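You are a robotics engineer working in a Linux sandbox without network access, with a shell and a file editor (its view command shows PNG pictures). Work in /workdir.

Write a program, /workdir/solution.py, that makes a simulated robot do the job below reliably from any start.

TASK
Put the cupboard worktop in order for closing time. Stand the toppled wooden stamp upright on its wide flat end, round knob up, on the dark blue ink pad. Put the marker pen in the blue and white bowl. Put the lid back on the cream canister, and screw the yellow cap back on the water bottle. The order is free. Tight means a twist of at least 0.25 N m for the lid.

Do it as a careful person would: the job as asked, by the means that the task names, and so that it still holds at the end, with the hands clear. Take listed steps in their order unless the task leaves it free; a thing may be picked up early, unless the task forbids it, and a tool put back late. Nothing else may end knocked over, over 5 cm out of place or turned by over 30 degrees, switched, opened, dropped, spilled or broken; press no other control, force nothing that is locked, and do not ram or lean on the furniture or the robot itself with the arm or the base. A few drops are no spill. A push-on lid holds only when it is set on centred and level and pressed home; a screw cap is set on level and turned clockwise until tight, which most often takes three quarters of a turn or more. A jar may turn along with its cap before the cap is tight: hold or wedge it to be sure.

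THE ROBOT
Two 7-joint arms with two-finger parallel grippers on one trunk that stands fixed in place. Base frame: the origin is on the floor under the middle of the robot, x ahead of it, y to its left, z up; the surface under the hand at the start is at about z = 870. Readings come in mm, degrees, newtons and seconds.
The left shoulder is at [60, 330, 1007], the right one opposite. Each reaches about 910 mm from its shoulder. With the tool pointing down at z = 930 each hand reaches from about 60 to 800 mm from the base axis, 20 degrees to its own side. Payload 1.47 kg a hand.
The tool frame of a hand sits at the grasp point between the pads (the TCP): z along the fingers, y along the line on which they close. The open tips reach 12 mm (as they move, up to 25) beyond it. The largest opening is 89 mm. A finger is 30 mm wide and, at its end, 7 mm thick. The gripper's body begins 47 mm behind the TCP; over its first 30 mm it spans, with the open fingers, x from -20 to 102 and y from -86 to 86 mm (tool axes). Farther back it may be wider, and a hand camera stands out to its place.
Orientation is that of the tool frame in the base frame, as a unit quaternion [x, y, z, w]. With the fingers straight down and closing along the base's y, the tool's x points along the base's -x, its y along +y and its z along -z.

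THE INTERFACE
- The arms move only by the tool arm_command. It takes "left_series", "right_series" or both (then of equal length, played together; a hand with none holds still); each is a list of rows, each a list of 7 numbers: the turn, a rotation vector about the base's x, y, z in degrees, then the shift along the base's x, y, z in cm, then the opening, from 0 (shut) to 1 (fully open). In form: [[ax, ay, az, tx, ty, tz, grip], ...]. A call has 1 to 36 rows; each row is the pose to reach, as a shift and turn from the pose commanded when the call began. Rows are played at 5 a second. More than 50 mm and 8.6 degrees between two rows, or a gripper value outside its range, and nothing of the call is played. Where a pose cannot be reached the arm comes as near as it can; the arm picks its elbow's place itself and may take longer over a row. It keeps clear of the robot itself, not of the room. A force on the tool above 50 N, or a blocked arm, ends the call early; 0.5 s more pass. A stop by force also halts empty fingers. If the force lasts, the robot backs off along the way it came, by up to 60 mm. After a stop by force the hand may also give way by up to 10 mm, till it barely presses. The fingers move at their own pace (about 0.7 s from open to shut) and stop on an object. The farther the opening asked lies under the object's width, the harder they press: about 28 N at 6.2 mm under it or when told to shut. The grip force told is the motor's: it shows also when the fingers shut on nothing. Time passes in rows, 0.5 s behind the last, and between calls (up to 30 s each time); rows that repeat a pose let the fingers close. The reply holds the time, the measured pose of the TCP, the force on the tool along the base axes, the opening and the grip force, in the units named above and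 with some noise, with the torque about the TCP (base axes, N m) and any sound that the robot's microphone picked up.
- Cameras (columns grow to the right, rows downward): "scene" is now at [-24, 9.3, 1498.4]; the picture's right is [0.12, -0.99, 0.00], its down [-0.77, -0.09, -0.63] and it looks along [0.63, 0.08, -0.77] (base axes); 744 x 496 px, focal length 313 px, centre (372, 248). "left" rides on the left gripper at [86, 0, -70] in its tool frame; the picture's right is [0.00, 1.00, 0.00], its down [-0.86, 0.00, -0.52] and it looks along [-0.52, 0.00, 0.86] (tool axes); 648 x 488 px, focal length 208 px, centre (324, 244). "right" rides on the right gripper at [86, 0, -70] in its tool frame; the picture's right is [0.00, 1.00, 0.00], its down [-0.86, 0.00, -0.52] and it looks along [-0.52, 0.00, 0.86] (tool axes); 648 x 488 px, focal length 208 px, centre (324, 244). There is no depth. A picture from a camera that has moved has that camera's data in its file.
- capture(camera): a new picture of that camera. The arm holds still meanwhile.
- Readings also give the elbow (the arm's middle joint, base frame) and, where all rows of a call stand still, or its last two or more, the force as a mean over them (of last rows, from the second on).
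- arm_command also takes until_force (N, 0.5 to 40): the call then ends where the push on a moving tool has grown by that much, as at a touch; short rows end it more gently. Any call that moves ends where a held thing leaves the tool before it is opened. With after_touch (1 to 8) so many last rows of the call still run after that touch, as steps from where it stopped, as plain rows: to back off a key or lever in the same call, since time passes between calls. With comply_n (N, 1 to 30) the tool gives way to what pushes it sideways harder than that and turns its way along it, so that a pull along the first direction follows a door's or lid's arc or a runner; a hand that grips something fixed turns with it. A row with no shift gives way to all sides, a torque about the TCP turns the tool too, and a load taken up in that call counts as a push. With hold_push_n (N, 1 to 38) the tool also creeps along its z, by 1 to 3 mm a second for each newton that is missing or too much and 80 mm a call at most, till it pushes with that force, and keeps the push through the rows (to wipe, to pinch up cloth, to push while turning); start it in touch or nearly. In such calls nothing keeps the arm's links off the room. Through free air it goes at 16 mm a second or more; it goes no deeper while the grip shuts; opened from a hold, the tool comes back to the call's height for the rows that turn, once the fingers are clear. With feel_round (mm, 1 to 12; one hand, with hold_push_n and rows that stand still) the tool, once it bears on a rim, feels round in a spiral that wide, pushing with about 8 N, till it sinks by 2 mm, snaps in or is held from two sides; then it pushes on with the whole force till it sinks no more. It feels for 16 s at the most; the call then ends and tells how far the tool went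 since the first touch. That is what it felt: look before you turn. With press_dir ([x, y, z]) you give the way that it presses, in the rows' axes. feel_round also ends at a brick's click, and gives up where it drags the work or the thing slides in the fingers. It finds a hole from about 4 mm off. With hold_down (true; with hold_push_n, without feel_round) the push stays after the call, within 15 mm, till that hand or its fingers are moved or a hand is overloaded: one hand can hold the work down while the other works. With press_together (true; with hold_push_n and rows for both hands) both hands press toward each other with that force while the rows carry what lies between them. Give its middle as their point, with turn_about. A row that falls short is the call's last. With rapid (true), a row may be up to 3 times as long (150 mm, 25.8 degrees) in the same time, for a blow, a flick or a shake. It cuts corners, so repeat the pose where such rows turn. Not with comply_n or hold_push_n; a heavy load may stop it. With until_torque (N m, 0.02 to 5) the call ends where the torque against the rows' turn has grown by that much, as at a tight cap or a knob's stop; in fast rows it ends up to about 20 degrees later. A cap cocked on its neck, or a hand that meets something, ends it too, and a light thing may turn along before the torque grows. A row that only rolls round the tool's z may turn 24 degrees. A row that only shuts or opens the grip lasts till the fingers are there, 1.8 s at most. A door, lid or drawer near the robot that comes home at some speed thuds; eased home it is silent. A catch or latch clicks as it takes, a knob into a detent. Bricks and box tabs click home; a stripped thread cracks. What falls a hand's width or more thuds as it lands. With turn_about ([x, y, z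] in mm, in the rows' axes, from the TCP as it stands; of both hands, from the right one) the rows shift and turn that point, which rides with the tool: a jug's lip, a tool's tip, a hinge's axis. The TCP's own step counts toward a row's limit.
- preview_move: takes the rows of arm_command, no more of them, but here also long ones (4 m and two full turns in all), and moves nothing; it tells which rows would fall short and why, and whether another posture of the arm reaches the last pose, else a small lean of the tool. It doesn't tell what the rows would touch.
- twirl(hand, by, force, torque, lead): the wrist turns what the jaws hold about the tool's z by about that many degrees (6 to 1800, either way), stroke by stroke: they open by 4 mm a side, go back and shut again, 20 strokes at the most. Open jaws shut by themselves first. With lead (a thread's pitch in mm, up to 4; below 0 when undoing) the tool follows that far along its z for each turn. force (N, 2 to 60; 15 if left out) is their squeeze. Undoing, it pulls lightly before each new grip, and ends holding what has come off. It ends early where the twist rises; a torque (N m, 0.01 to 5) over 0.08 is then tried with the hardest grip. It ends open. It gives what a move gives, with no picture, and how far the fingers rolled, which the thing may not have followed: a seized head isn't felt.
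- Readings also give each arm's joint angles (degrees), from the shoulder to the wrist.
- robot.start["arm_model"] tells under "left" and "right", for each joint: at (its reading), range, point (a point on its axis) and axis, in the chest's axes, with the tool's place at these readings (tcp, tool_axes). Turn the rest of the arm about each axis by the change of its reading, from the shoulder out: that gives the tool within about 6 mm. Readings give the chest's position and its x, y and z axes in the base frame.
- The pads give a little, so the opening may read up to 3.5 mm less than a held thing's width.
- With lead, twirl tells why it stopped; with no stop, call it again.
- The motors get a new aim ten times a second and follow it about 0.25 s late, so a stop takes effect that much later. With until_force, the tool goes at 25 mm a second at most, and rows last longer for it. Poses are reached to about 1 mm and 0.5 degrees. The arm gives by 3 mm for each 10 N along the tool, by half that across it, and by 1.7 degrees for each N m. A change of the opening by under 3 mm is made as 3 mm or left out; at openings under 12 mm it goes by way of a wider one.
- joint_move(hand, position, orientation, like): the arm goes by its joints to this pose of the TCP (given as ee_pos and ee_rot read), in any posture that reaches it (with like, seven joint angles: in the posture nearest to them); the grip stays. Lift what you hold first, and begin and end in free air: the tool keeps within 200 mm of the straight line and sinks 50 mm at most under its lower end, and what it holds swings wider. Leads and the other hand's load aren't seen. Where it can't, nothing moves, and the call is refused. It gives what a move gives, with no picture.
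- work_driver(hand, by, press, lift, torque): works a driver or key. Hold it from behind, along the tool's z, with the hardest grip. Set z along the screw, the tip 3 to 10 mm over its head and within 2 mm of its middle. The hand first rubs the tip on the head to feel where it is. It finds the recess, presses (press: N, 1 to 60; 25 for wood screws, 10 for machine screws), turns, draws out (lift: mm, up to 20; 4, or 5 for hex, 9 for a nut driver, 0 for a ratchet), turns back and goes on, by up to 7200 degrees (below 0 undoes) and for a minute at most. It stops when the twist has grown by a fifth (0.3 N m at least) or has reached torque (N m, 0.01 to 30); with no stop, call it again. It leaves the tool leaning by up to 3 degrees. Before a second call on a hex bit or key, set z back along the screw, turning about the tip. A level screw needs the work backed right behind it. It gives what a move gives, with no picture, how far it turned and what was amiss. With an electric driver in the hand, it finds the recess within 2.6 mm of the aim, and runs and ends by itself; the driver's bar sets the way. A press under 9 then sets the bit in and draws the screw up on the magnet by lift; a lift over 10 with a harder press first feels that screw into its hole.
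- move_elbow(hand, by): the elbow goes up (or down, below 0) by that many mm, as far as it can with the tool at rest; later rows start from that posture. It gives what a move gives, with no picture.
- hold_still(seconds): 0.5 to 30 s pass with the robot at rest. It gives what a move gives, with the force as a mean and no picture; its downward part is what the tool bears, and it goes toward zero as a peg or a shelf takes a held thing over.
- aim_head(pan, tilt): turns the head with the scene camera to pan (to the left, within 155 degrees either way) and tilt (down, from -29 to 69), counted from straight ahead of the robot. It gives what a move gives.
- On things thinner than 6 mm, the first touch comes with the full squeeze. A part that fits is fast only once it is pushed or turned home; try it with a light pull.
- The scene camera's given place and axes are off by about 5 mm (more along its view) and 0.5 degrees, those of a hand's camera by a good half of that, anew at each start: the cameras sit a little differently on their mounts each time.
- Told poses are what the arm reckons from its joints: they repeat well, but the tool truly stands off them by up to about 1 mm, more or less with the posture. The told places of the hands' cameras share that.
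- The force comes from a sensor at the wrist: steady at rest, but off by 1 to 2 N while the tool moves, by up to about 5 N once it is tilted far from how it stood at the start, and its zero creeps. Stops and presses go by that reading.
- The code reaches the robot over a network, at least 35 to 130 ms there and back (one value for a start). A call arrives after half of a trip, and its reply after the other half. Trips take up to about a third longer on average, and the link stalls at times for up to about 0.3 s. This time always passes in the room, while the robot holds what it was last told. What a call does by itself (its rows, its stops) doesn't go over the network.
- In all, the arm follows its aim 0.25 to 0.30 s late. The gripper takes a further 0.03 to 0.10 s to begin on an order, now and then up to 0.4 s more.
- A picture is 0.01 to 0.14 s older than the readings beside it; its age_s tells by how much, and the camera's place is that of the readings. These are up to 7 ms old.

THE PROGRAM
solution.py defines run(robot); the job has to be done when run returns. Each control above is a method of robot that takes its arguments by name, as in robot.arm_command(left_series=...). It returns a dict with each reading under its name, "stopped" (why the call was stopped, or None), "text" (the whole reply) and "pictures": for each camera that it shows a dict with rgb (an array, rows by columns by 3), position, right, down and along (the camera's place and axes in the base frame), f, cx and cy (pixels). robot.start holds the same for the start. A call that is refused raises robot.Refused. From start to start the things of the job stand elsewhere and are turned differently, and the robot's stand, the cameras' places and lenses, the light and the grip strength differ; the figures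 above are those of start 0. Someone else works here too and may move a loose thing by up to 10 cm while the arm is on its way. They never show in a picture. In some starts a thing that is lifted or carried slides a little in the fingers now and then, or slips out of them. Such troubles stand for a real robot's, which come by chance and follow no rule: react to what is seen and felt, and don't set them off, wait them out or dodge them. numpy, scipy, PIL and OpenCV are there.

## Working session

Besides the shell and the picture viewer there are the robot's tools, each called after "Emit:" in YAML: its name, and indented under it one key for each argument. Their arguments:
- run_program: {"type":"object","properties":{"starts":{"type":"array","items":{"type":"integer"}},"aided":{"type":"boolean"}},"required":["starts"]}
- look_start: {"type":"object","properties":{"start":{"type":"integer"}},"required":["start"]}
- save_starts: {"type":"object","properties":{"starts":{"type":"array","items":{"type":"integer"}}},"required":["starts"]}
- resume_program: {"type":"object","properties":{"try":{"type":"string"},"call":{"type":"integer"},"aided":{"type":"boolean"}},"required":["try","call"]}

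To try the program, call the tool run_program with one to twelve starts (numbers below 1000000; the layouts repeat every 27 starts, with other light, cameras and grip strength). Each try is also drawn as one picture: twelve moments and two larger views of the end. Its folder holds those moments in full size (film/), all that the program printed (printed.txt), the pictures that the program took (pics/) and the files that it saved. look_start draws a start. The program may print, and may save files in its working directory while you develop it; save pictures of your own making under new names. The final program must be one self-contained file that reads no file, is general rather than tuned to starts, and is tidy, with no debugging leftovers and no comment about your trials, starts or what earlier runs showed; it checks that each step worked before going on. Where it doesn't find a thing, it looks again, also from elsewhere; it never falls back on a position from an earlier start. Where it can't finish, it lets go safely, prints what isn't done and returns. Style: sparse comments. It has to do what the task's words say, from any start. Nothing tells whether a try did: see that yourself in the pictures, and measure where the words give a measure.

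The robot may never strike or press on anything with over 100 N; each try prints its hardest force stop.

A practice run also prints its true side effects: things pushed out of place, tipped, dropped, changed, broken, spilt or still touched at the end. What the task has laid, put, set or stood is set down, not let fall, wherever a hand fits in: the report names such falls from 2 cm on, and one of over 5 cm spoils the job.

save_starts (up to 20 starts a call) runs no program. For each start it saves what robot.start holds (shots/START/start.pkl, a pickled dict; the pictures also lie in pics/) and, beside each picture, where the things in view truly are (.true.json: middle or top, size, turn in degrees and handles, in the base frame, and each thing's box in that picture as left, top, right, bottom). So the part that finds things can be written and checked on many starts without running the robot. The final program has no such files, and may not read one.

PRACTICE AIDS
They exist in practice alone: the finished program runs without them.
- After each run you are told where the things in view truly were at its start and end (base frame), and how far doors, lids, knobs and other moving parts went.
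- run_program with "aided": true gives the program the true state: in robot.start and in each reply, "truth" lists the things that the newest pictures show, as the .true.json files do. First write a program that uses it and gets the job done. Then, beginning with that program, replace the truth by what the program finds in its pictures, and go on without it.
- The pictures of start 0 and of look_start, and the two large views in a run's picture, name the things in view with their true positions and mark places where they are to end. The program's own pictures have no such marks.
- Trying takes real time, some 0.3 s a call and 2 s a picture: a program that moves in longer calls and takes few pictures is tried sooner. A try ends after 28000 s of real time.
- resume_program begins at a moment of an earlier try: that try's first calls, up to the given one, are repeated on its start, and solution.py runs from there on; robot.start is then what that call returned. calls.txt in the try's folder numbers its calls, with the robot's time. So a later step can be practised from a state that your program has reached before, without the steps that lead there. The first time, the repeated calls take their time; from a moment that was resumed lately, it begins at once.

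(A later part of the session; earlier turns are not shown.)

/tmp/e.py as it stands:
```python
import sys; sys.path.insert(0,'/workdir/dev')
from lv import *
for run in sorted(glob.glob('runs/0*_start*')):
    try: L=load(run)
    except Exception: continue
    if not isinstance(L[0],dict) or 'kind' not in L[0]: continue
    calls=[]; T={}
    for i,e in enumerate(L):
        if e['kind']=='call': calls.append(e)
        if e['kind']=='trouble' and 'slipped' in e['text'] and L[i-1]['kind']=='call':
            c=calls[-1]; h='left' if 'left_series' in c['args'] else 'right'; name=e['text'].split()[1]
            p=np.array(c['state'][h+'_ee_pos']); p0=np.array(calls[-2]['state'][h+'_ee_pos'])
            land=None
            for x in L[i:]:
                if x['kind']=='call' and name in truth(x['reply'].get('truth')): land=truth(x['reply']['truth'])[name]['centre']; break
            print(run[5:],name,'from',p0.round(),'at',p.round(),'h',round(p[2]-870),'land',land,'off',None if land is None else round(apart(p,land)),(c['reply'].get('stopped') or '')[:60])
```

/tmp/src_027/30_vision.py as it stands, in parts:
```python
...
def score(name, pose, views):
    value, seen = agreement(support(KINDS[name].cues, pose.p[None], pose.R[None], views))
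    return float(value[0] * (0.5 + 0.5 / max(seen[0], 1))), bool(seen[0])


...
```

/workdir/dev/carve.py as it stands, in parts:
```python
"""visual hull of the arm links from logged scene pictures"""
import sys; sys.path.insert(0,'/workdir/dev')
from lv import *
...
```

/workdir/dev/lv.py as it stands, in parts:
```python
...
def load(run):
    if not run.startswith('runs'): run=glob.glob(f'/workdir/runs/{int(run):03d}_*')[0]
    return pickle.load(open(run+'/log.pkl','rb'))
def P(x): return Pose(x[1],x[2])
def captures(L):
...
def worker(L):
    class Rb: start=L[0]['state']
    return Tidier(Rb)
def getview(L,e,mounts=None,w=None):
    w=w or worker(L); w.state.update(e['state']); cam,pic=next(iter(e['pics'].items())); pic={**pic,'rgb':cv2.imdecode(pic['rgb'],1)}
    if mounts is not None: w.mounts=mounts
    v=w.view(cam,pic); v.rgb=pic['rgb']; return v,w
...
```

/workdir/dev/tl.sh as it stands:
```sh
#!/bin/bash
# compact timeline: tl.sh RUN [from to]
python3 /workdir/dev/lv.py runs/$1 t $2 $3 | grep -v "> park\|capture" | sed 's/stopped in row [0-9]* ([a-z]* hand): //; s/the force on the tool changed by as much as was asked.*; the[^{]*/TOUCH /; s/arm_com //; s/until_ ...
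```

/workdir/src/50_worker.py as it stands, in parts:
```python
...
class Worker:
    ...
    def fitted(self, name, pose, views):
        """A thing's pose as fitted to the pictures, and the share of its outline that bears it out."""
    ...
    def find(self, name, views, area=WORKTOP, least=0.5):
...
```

Emit:
run_program:
  starts: [76,77,78,79,88,93]
  aided: true

```text
start 76: the program ran to its end; ended at 659 s after 339 calls; force stops 0; side effects: none; picture: runs/038_start76/film.png
truly, at the start (base frame, mm): rubber stamp middle [421.0, 328.0, 886.0], turned 81.0 degrees; ink pad middle [323.0, 280.0, 876.0], turned 176.0 degrees; water bottle middle [495.0, 67.0, 976.0], turned -85.0 degrees; canister middle [435.0, -260.0, 937.0], turned 80.0 degrees; marker pen middle [356.0, -121.0, 879.0], turned -21.0 degrees; cereal bowl middle [716.0, -56.0, 904.0], turned -43.0 degrees; spray bottle trigger middle [670.0, 166.0, 1095.0], turned to -0.0 degrees (shut 0.0, open 20.0); lid middle [350.0, -41.0, 876.0], turned 90.0 degrees
truly, at the end (base frame, mm): rubber stamp middle [325.0, 280.0, 922.0], turned -4.0 degrees; ink pad middle [323.0, 280.0, 876.0], turned 176.0 degrees; water bottle middle [495.0, 67.0, 976.0], turned -86.0 degrees; canister middle [435.0, -260.0, 937.0], turned 80.0 degrees; marker pen middle [724.0, -49.0, 925.0], turned 60.0 degrees; cereal bowl middle [716.0, -56.0, 904.0], turned -43.0 degrees; lid middle [435.0, -260.0, 1013.0], turned 180.0 degrees; roll of bin bags middle [494.0, 330.0, 896.0], turned 90.0 degrees; spray bottle trigger middle [670.0, 166.0, 1095.0], turned to -0.0 degrees (shut 0.0, open 20.0); lid middle [495.0, 67.0, 1080.0], turned -56.0 degrees; microfibre cloth middle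 [449.0, 621.0, 873.0], its own corners [[623.0, 460.0, 873.0], [608.0, 784.0, 873.0], [285.0, 775.0, 874.0], [300.0, 452.0, 873.0]], 100% lying open
truly, parts that move: spray bottle trigger turns from 0 (shut) to 20 (open) degrees: -0 at the start, -0 to -0 on the way, -0 at the end; right store cupboard door turns from 0 (shut) to 108 (open) degrees: 0 at the start, 0 to 0 on the way, 0 at the end
Trouble: FAKE over the bottle.
Trouble: FAKE over the canister.
Trouble: FAKE over the bowl.
Trouble: FAKE over the pad.

start 77: the program ran to its end; ended at 686 s after 336 calls; force stops 0; side effects: none; picture: runs/038_start77/film.png
truly, at the start (base frame, mm): rubber stamp middle [367.0, 316.0, 886.0], turned 96.0 degrees; ink pad middle [372.0, 247.0, 876.0], turned 163.0 degrees; water bottle middle [555.0, 4.0, 976.0], turned -162.0 degrees; canister middle [441.0, -121.0, 937.0], turned -18.0 degrees; marker pen middle [345.0, -189.0, 879.0], turned 95.0 degrees; cereal bowl middle [722.0, -5.0, 904.0], turned 157.0 degrees; spray bottle trigger middle [714.0, 207.0, 1095.0], turned to -0.0 degrees (shut 0.0, open 20.0); lid middle [394.0, 0.0, 876.0], turned 90.0 degrees; roll of bin bags middle [494.0, 330.0, 896.0], turned 90.0 degrees; spray bottle middle [714.0, 171.0, 1005.0], turned -90.0 degrees
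truly, at the end (base frame, mm): rubber stamp middle [373.0, 248.0, 922.0], turned -7.0 degrees; ink pad middle [372.0, 247.0, 876.0], turned 163.0 degrees; water bottle middle [555.0, 5.0, 976.0], turned -165.0 degrees; canister middle [441.0, -121.0, 937.0], turned -18.0 degrees; marker pen middle [736.0, 13.0, 919.0], turned 57.0 degrees; cereal bowl middle [722.0, -5.0, 904.0], turned 157.0 degrees; roll of bin bags middle [494.0, 330.0, 896.0], turned 90.0 degrees; lid middle [441.0, -121.0, 1014.0], turned 180.0 degrees; spray bottle trigger middle [714.0, 207.0, 1095.0], turned to -0.0 degrees (shut 0.0, open 20.0); microfibre cloth middle [449.0, 621.0, 873.0], its own corners [[623.0, 460.0, 873.0], [608.0, 784.0, 873.0], [285.0, 775.0, 874.0], [300.0, 452.0, 873.0]], 100% lying open
truly, parts that move: spray bottle trigger turns from 0 (shut) to 20 (open) degrees: -0 at the start, -0 to -0 on the way, -0 at the end; right store cupboard door turns from 0 (shut) to 108 (open) degrees: 0 at the start, 0 to 0 on the way, 0 at the end
Trouble: FAKE over the bottle.
Trouble: FAKE over the canister.
Trouble: FAKE over the bowl.
Trouble: FAKE over the pad.

start 78: the program ran to its end; ended at 747 s after 358 calls; force stops 0; side effects: none; picture: runs/038_start78/film.png
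truly, at the start (base frame, mm): rubber stamp middle [419.0, 265.0, 886.0], turned 100.0 degrees; ink pad middle [408.0, 80.0, 876.0], turned -145.0 degrees; water bottle middle [615.0, 44.0, 976.0], turned 62.0 degrees; canister middle [423.0, -313.0, 937.0], turned -108.0 degrees; marker pen middle [403.0, -174.0, 879.0], turned -167.0 degrees; cereal bowl middle [798.0, -32.0, 904.0], turned 84.0 degrees; lid middle [486.0, -50.0, 876.0], turned 90.0 degrees; roll of bin bags middle [544.0, 280.0, 896.0], turned 90.0 degrees
truly, at the end (base frame, mm): rubber stamp middle [408.0, 79.0, 922.0], turned 35.0 degrees; ink pad middle [408.0, 80.0, 876.0], turned -145.0 degrees; water bottle middle [614.0, 44.0, 976.0], turned 63.0 degrees; canister middle [423.0, -313.0, 937.0], turned -108.0 degrees; marker pen middle [816.0, -16.0, 919.0], turned 44.0 degrees; cereal bowl middle [798.0, -32.0, 904.0], turned 84.0 degrees; lid middle [423.0, -313.0, 1013.0], turned 180.0 degrees; roll of bin bags middle [544.0, 280.0, 896.0], turned 90.0 degrees; microfibre cloth middle [499.0, 571.0, 873.0], its own corners [[673.0, 411.0, 873.0], [658.0, 734.0, 873.0], [335.0, 725.0, 874.0], [350.0, 402.0, 873.0]], 100% lying open
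truly, parts that move: spray bottle trigger turns from 0 (shut) to 20 (open) degrees: -0 at the start, -0 to -0 on the way, -0 at the end; right store cupboard door turns from 0 (shut) to 108 (open) degrees: 0 at the start, 0 to 0 on the way, 0 at the end
Trouble: FAKE over the bottle.
Trouble: FAKE over the canister.
Trouble: FAKE over the bowl.
Trouble: FAKE over the pad.

start 79: the program ran to its end; ended at 947 s after 465 calls; force stops 0; side effects: none; picture: runs/038_start79/film.png
truly, at the start (base frame, mm): rubber stamp middle [419.0, 215.0, 886.0], turned 100.0 degrees; ink pad middle [372.0, 102.0, 876.0], turned 65.0 degrees; water bottle middle [591.0, 75.0, 976.0], turned 33.0 degrees; canister middle [455.0, -398.0, 937.0], turned -112.0 degrees; marker pen middle [406.0, -95.0, 879.0], turned 179.0 degrees; cereal bowl middle [763.0, -53.0, 904.0], turned -89.0 degrees; lid middle [400.0, -17.0, 876.0], turned 90.0 degrees
truly, at the end (base frame, mm): rubber stamp middle [372.0, 102.0, 922.0], turned -166.0 degrees; ink pad middle [372.0, 102.0, 876.0], turned 65.0 degrees; water bottle middle [591.0, 76.0, 976.0], turned 34.0 degrees; canister middle [456.0, -398.0, 937.0], turned -112.0 degrees; marker pen middle [771.0, -41.0, 922.0], turned -106.0 degrees; cereal bowl middle [763.0, -53.0, 904.0], turned -90.0 degrees; lid middle [456.0, -398.0, 1014.0], turned 180.0 degrees; spray bottle trigger middle [720.0, 189.0, 1095.0], turned to -0.0 degrees (shut 0.0, open 20.0); microfibre cloth middle [499.0, 521.0, 873.0], its own corners [[673.0, 360.0, 873.0], [658.0, 684.0, 873.0], [335.0, 675.0, 874.0], [350.0, 352.0, 873.0]], 100% lying open; lid middle [591.0, 76.0, 1080.0], turned 31.0 degrees; roll of bin bags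 middle [544.0, 230.0, 896.0], turned 90.0 degrees
truly, parts that move: spray bottle trigger turns from 0 (shut) to 20 (open) degrees: -0 at the start, -0 to -0 on the way, -0 at the end; right store cupboard door turns from 0 (shut) to 108 (open) degrees: 0 at the start, 0 to 0 on the way, 0 at the end
Trouble: FAKE over the bottle.
Trouble: the cap slipped out of the fingers.
Trouble: FAKE over the canister.
Trouble: the lid does not sit in the fingers as it should.
Trouble: FAKE over the bowl.
Trouble: the pen slipped out of the fingers.
Trouble: the pen slipped out of the fingers.
Trouble: FAKE over the pad.
Trouble: the pen slipped out of the fingers.

start 88: the program ran to its end; ended at 1136 s after 587 calls; force stops 0; side effects: water/cap on the floor; picture: runs/038_start88/film.png
truly, at the start (base frame, mm): rubber stamp middle [369.0, 265.0, 886.0], turned 100.0 degrees; ink pad middle [425.0, 48.0, 876.0], turned 73.0 degrees; water bottle middle [609.0, 110.0, 976.0], turned -5.0 degrees; canister middle [419.0, -227.0, 937.0], turned -152.0 degrees; marker pen middle [491.0, -102.0, 879.0], turned 2.0 degrees; cereal bowl middle [698.0, -49.0, 904.0], turned -105.0 degrees; lid middle [445.0, -50.0, 876.0], turned 90.0 degrees; roll of bin bags middle [494.0, 280.0, 896.0], turned 90.0 degrees; sev crumb middle [343.0, 320.0, 872.0], turned 149.0 degrees; sev crumb middle [319.0, 318.0, 872.0], turned 180.0 degrees; spray bottle trigger middle [765.0, 157.0, 1095.0], turned to -0.0 degrees (shut 0.0, open 20.0)
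truly, at the end (base frame, mm): rubber stamp middle [425.0, 49.0, 922.0], turned -147.0 degrees; ink pad middle [425.0, 48.0, 876.0], turned 73.0 degrees; water bottle middle [609.0, 111.0, 976.0], turned -5.0 degrees; canister middle [419.0, -226.0, 937.0], turned -151.0 degrees; marker pen middle [708.0, -47.0, 925.0], turned 15.0 degrees; cereal bowl middle [698.0, -49.0, 904.0], turned -105.0 degrees; lid middle [419.0, -226.0, 1013.0], turned -175.0 degrees; roll of bin bags middle [494.0, 280.0, 896.0], turned 90.0 degrees; microfibre cloth middle [449.0, 571.0, 873.0], its own corners [[623.0, 411.0, 873.0], [608.0, 734.0, 873.0], [285.0, 725.0, 874.0], [300.0, 402.0, 873.0]], 100% lying open
truly, parts that move: spray bottle trigger turns from 0 (shut) to 20 (open) degrees: -0 at the start, -0 to -0 on the way, -0 at the end; right store cupboard door turns from 0 (shut) to 108 (open) degrees: 0 at the start, 0 to 0 on the way, 0 at the end
Trouble: FAKE over the bottle.
Trouble: the cap did not screw down tight.
Trouble: the cap slipped out of the fingers.
Trouble: FAKE over the canister.
Trouble: FAKE over the bowl.
Trouble: the right hand was stopped: stopped in row 5 (right hand): the held thing left the tool; the commanded pose is now the measured one.
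Trouble: the stamp slipped out of the fingers.
Trouble: FAKE over the pad.
Not done: the cap is not tight on the bottle.

start 93: the program ran to its end; ended at 686 s after 342 calls; force stops 0; side effects: none; picture: runs/038_start93/film.png
truly, at the start (base frame, mm): rubber stamp middle [419.0, 315.0, 886.0], turned 100.0 degrees; ink pad middle [511.0, 150.0, 876.0], turned -167.0 degrees; water bottle middle [635.0, 263.0, 976.0], turned -113.0 degrees; canister middle [382.0, -114.0, 937.0], turned 111.0 degrees; marker pen middle [405.0, -7.0, 879.0], turned -168.0 degrees; cereal bowl middle [752.0, 64.0, 904.0], turned 69.0 degrees; lid middle [400.0, 77.0, 876.0], turned 90.0 degrees
truly, at the end (base frame, mm): rubber stamp middle [512.0, 150.0, 922.0], turned -137.0 degrees; ink pad middle [511.0, 150.0, 876.0], turned -167.0 degrees; water bottle middle [635.0, 264.0, 976.0], turned -112.0 degrees; canister middle [382.0, -113.0, 937.0], turned 111.0 degrees; marker pen middle [768.0, 79.0, 919.0], turned 46.0 degrees; cereal bowl middle [752.0, 64.0, 904.0], turned 69.0 degrees; lid middle [635.0, 264.0, 1080.0], turned 124.0 degrees; spray bottle trigger middle [720.0, 284.0, 1095.0], turned to -0.0 degrees (shut 0.0, open 20.0); roll of bin bags middle [544.0, 330.0, 896.0], turned 90.0 degrees; lid middle [382.0, -113.0, 1012.0], turned -179.0 degrees
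truly, parts that move: spray bottle trigger turns from 0 (shut) to 20 (open) degrees: -0 at the start, -0 to -0 on the way, -0 at the end; right store cupboard door turns from 0 (shut) to 108 (open) degrees: 0 at the start, 0 to 0 on the way, 0 at the end
Trouble: FAKE over the bottle.
Trouble: FAKE over the canister.
Trouble: FAKE over the bowl.
Trouble: FAKE over the pad.
```

```bash
cd /workdir && python3 /tmp/e.py | grep ^038; dev/tl.sh 038_start88 > /tmp/t.txt; grep -n TROUBLE /tmp/t.txt | cut -c1-140; a=$(grep -n "set_cap_on" /tmp/t.txt | sed -n 2p | cut -d: -f1); sed -n "$((a-8)),$((a+42))p" /tmp/t.txt
```

```text
038_start79 cap from [ 460.  370. 1240.] at [ 490.  243. 1240.] h 370 land [485.0, 267.0, 876.0] off 24 stopped in row 7 (left hand): the held thing left the tool; 
038_start79 pen from [ 415. -113. 1035.] at [ 415. -112.  964.] h 94 land [420.0, -118.0, 878.0] off 8 stopped in row 4 (right hand): the held thing left the tool;
038_start79 pen from [ 418. -116.  935.] at [ 418. -116. 1007.] h 137 land [426.0, -134.0, 878.0] off 20 stopped in row 4 (right hand): the held thing left the tool;
038_start79 pen from [ 437. -153.  897.] at [ 437. -153.  932.] h 62 land [456.0, -131.0, 878.0] off 29 stopped in row 5 (right hand): the held thing left the tool;
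038_start88 cap from [ 460.  370. 1240.] at [ 431.   86. 1241.] h 371 land None off None stopped in row 12 (left hand): the held thing left the tool;
038_start88 stamp from [383. 267. 940.] at [383. 267. 980.] h 110 land [391.0, 270.0, 886.0] off 9 
58:      TROUBLE set_cap_on FAKE over the bottle
59:      TROUBLE cap_bottle FAKE over the bottle
137:      TROUBLE screw_cap the cap did not screw down tight
138:      TROUBLE cap_bottle the cap did not screw down tight
149:      TROUBLE put_down the cap slipped out of the fingers
150:      TROUBLE recover the cap slipped out of the fingers
204:      TROUBLE lid_canister FAKE over the canister
297:      TROUBLE put_pen_away FAKE over the bowl
378:      TROUBLE take the right hand was stopped: the held thing left the tool; the commanded pose is now the measured one
379:      TROUBLE stand_stamp the right hand was stopped: the held thing left the tool; the commanded pose is now the measured one
382:      TROUBLE recover the stamp slipped out of the fingers
440:      TROUBLE stand_stamp FAKE over the pad
   > close_on right bottle 60.0
 39 t  93.8 r [608.9 109.9 981.6] F[-0.1 0.2 0.2] op89.0 uf=4  
 40 t  95.7 r [608.9 110.0 982.7] F[0.0 -0.2 2.6] op60.5   
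   > set_cap_on left
   > approach left bottle
 41 t  98.5 l [500.9 144.7 1240.1] F[-0.2 0.1 0.0] op30.7   
 44 t 100.8 l [583.8 110.4 1151.8] F[-0.4 0.0 -0.1] op30.7   
      load [-4.4  0.3 25.5] [155.9 -90.    0. ] cap [ 579.4  110.1 1132.9] err [-4.6 -0.9 -5.1] lean 0.0 0
      TROUBLE set_cap_on FAKE over the bottle
      TROUBLE cap_bottle FAKE over the bottle
   > recover
 46 t 104.0 l [547.5 125.6 1192.6] F[-0.3 0.1 -0.1] op30.7 uf=12  
 47 t 105.7 l [492.2 148.9 1240.4] F[-0.2 -0.1 -0.1] op30.7   
 48 t 108.1 l [460.2 370.3 1240.7] F[-0.4 -0.3 -0.1] op30.7   
 49 t 109.3 r [609.0 110.1 981.7] F[0.0 0.5 0.1] op89.0   
 50 t 112.3 r [598.5 110.4 1112.3] F[0.2 0.2 -0.1] op89.0   
 51 t 114.0 r [598.3 111.2 1270.0] F[0.0 0.2 0.1] op89.0   
 52 t 118.0 r [419.3 -419.6 1270.0] F[0.2 0.0 -0.1] op89.0   
   > put_down left
 53 t 121.6 l [437.5 80.8 1240.8] F[-0.1 0.3 -0.1] op30.7   
 56 t 125.4 l [554.5 3.3 950.3] F[-0.1 0.2 -0.4] op30.7   
 57 t 128.2 l [554.3 4.1 905.5] F[-0.3 -0.1 0.2] op30.7 uf=5  
 58 t 130.6 l [554.9 3.7 895.1] F[0.0 -0.2 0.3] op30.7 uf=4 TOUCH 
 59 t 131.8 l [554.8 3.7 895.1] F[-0.4 -0.2 -0.1] op48.0   
 60 t 134.0 l [554.1 4.0 955.4] F[-0.2 0.2 -0.2] op48.0   
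   > take_stock
 61 t 136.7 l [394.5 109.2 1270.5] F[-0.5 0.1 -0.5] op48.0   
 62 t 140.3 l [419.4 420.4 1270.2] F[-0.2 -0.2 0.0] op89.0   
 66 t 143.3 l [417.1 134.4 1270.1] F[-0.2 0.2 -0.2] op89.0   
 67 t 144.5 l [434.5 124.4 1224.3] F[0.1 0.0 0.0] op89.0   
 69 t 145.8 l [416.7 135.2 1269.7] F[-0.4 0.1 0.1] op89.0   
 70 t 148.1 l [419.8 420.8 1270.1] F[-0.4 -0.2 -0.1] op89.0   
 71 t 152.5 r [434.4 -175.6 1269.0] F[0.1 0.2 0.5] op89.0   
 72 t 153.7 r [434.4 -176.4 1224.6] F[0.1 0.4 0.4] op89.0   
 74 t 155.1 r [433.9 -175.9 1269.6] F[0.2 0.2 0.3] op89.0   
 75 t 159.3 r [419.4 -419.5 1269.9] F[0.0 0.3 -0.1] op89.0   
 76 t 166.9 [cpu 6] l [473.3 166.4 1269.5] F[0.1 0.1 0.0] op89.0   
 77 t 168.3 l [529.1 144.8 1224.1] F[0.0 0.1 -0.5] op89.0   
 79 t 169.7 l [520.1 148.5 1225.1] F[-0.4 0.0 -0.2] op89.0   
 80 t 171.7 l [314.2 84.7 1224.6] F[-0.4 0.1 0.0] op89.0   
 82 t 173.0 l [313.8 84.9 1270.1] F[-0.3 0.0 0.0] op89.0   
 83 t 175.6 l [419.6 420.1 1269.9] F[-0.4 0.0 -0.2] op89.0   
 84 t 179.9 r [471.5 -212.1 1269.9] F[-0.2 0.2 0.1] op89.0   
 85 t 181.3 r [529.4 -195.1 1224.6] F[0.1 0.2 -0.1] op89.0   
 87 t 182.7 r [519.6 -197.7 1224.2] F[0.1 0.2 0.2] op89.0   
 88 t 184.7 r [314.2 -135.2 1224.2] F[0.0 0.2 0.3] op89.0   
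 90 t 186.1 r [313.6 -134.6 1269.3] F[0.0 0.4 0.1] op89.0   
 91 t 190.3 r [419.7 -419.9 1269.7] F[-0.1 0.3 0.0] op89.0   
   > cap_bottle
   > choose_capping
   > take cap
```

```bash
cd /workdir && sed -n 98,152p /tmp/t.txt; sed -n 368,384p /tmp/t.txt; cat > /tmp/j.py <<'E'
import sys; sys.path.insert(0,'/workdir/dev')
from lv import *
L=load('runs/038_start88'); C=[c for c in captures(L) if 63<=c[0]<=73]; w=worker(L)
e=C[0][1]; w.at={k:P(v) for k,v in e['at'].items()}
views=[getview(L,e,e['mounts'],w)[0] for n,e,nxt in C]; print([c[0] for c in C])
for name in w.at:
    p,q=w.fitted(name,w.at[name],views); f=w.find(name,views)
    print(name,p.p,round(q,2),score(name,p,views),None if f is None else f.p)
E
python3 /tmp/j.py
```

```text
   > cap_bottle
   > choose_capping
   > take cap
   > approach left cap
 92 t 197.9 [cpu 5] l [396.6 107.1 1270.1] F[0.0 0.4 0.6] op54.1   
 95 t 202.2 l [555.1 2.5 961.5] F[-0.2 0.0 -0.1] op54.1   
      located cap [554.8   3.9 876.6] err [-0.2 -0.1  0.6]
   > close_on left cap 31.2
 97 t 203.3 l [554.3 4.6 962.5] F[-0.3 0.0 -0.3] op54.1   
 98 t 207.5 l [554.2 4.3 897.3] F[-0.2 0.0 0.0] op54.1 uf=4  
 99 t 208.9 l [554.2 4.3 897.3] F[-0.2 -0.1 0.0] op31.4   
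100 t 210.5 l [553.8 4.7 932.4] F[-0.3 0.1 -0.2] op31.4   
      load [-0.2  0.2 27.5] [-109.4 -142.8   -0.2] cap [554.1   4.6 911.5] err [ 0.1 -0.4 -0.5] lean 0.0 0
103 t 214.6 l [435.2 82.4 1239.6] F[0.0 -0.2 0.0] op31.4   
104 t 217.6 l [459.4 370.7 1239.8] F[-0.1 -0.1 -0.2] op31.4   
   > approach right bottle
105 t 221.8 r [598.1 111.4 1269.5] F[-0.1 0.3 0.3] op89.0   
108 t 224.2 r [597.3 111.5 1107.1] F[-0.2 0.6 0.2] op89.0   
      located bottle [609.3 110.  976.5] err [ 0.3 -0.   0.5]
110 t 225.3 r [598.3 110.5 1107.3] F[0.2 0.4 0.1] op89.0   
111 t 229.1 r [608.9 110.3 1042.5] F[-0.1 0.5 0.3] op89.0 uf=4  
   > confirm right bottle 6
      located bottle [609.5 110.4 976.5] err [0.5 0.4 0.5]
   > close_on right bottle 60.0
113 t 232.8 r [608.4 110.7 987.7] F[0.2 0.1 0.3] op89.0 uf=4  
114 t 233.8 r [609.6 109.4 987.8] F[-0.1 0.7 0.2] op89.0   
115 t 235.8 r [609.6 109.8 988.2] F[0.3 1.2 0.1] op60.5   
   > set_cap_on left
   > approach left bottle
116 t 240.2 l [501.1 145.6 1239.3] F[0.0 0.1 -0.3] op31.4   
119 t 242.4 l [584.0 110.4 1152.0] F[0.0 -0.2 -0.2] op31.4   
      load [-5.7  0.2 25.6] [-109.4 -142.8   -0.2] cap [ 578.3  110.1 1133. ] err [-4.7 -0.9 -9. ] lean 0.1 1
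121 t 245.1 l [615.2 110.9 1120.6] F[-0.4 -0.1 -0.1] op31.4 uf=5  
122 t 248.5 l [614.9 111.0 1100.4] F[-0.4 -0.3 0.1] op31.4 uf=4 TOUCH 
   > cap_is_over_neck left
   > screw_cap left
124 t 311.1 twirl l [610.1 110.7 1099.1] F[0.1 -0.2 0.1] op46.4 by=900  {'fingers rolled': 900.0 'strokes': 8}
125 t 321.5 twirl l [609.6 109.9 1106.8] F[0.1 -0.1 -0.2] op31.4 by=-900 it has come off its thread and is still held {'fingers rolled': -310.0 'strok
126 t 322.5 l [609.6 109.9 1106.9] F[-0.1 -0.2 -0.4] op31.4   
      TROUBLE screw_cap the cap did not screw down tight
      TROUBLE cap_bottle the cap did not screw down tight
   > recover
127 t 325.3 l [581.7 121.4 1147.0] F[-0.1 -0.1 0.0] op31.4 uf=12  
128 t 327.4 l [489.1 158.8 1240.3] F[0.2 -0.1 0.0] op31.4   
129 t 329.8 l [460.0 370.4 1240.2] F[0.0 -0.2 0.2] op31.4   
130 t 331.2 r [609.4 109.8 988.3] F[0.0 0.7 0.5] op89.0   
131 t 334.2 r [599.3 109.4 1118.5] F[-0.1 0.6 0.2] op89.0   
132 t 335.9 r [599.3 109.5 1270.5] F[0.1 0.4 0.5] op89.0   
133 t 340.1 r [419.9 -420.6 1270.2] F[0.1 0.5 0.4] op89.0   
   > put_down left
134 t 343.8 l [431.2 86.1 1240.6] F[-0.1 -0.3 0.4] op0.0  the held thing left the tool; the commanded pose is now the {'heard': 'thud'}
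      TROUBLE put_down the cap slipped out of the fingers
      TROUBLE recover the cap slipped out of the fingers
   > recover
135 t 345.1 l [396.8 108.5 1270.2] F[-0.2 -0.1 0.0] op0.0   {'heard': 'thud'}
   > approach right stamp
383 t 765.1 [cpu 14] joint_m r [317.2 190.2 1215.1] F[0.0 0.1 -0.3] op89.0   
384 t 766.1 r [317.3 190.0 1215.3] F[0.2 0.0 0.0] op76.8   
387 t 769.3 r [353.2 261.2 966.0] F[-0.2 0.0 -0.5] op76.8   
      located stamp [370.  265.1 886. ] err [1.  0.1 0. ]
   > close_on right stamp 62
389 t 770.5 r [353.9 262.1 966.1] F[0.0 0.0 0.0] op76.8   
390 t 774.9 r [383.4 267.6 904.7] F[-0.1 -0.1 -0.2] op76.8 uf=4  
391 t 776.3 r [383.3 267.6 905.0] F[-0.2 0.1 -0.1] op62.1   
392 t 777.8 r [383.1 267.2 939.8] F[0.1 -0.1 -0.2] op41.9  the held thing left the tool; the commanded pose is now the 
      TROUBLE take the right hand was stopped: the held thing left the tool; the commanded pose is now the measured one
      TROUBLE stand_stamp the right hand was stopped: the held thing left the tool; the commanded pose is now the measured one
   > recover
393 t 780.2 r [382.9 267.3 980.1] F[0.1 -0.1 -0.5] op0.0 uf=12  
      TROUBLE recover the stamp slipped out of the fingers
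   > recover
394 t 782.7 r [334.8 178.9 1215.6] F[0.0 -0.3 -0.2] op0.0   
[63, 64, 65, 68, 73]
canister [ 418.7 -228.1  870. ] 0.62 (0.827150722275181, True) [ 418.7 -228.1  870. ]
bowl [701.1 -51.3 870. ] 0.77 (0.7475792921298656, True) [701.1 -51.3 870. ]
lid [ 665.3 -251.8  870. ] 0.89 (0.9944657943754275, True) [ 665.3 -251.8  870. ]
pad [426.1  46.6 870. ] 0.84 (0.9476807141732088, True) [426.1  46.6 870. ]
roll [494.6 279.9 870. ] 0.53 (0.6511810467150457, True) [494.6 280.  870. ]
spray [765.5 119.8 870. ] 0.41 (0.6924989658569558, True) [765.6 119.8 870. ]
bottle [608.3 110.7 870. ] 0.76 (0.7191724707466519, True) [608.3 110.7 870. ]
stamp [408.  271.6 886. ] 0.49 (0.8884840777025237, True) [408.  271.7 886. ]
pen [ 491.9 -102.4  879. ] 0.87 (0.8461296169294696, True) [ 491.9 -102.5  879. ]
cap [555.8   2.4 869.6] 0.93 (0.972808466146644, True) [555.7   2.4 870. ]
```

```bash
cd /workdir && ls && ls runs | tail -15 && wc -l src/*.py solution.py && cat dev/build.sh
```

```text
dev
pics
runs
shots
solution.py
src
start0
035_start205
035_start206
035_start207
035_start208
035_start209
035_start210
035_start211
036_start201
037_start201
038_start76
038_start77
038_start78
038_start79
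038_start88
038_start93
   113 src/10_head.py
   132 src/20_things.py
   252 src/30_vision.py
   146 src/40_arm.py
   187 src/45_plan.py
   242 src/48_tasks.py
   340 src/50_worker.py
   413 src/60_jobs.py
  1885 solution.py
  3710 total
#!/bin/bash
# usage: build.sh [extra files...]
cd /workdir
python3 - "$@" <<'P'
import glob,sys
parts=[open(f).read().strip('\n') for f in sorted(glob.glob('src/*.py'))]
open('solution.py','w').write('\n\n\n'.join(parts)+'\n'+''.join(open(f).read() for f in sys.argv[1:]))
P
python3 -c "import ast;ast.parse(open('/workdir/solution.py').read())" && wc -l solution.py
```

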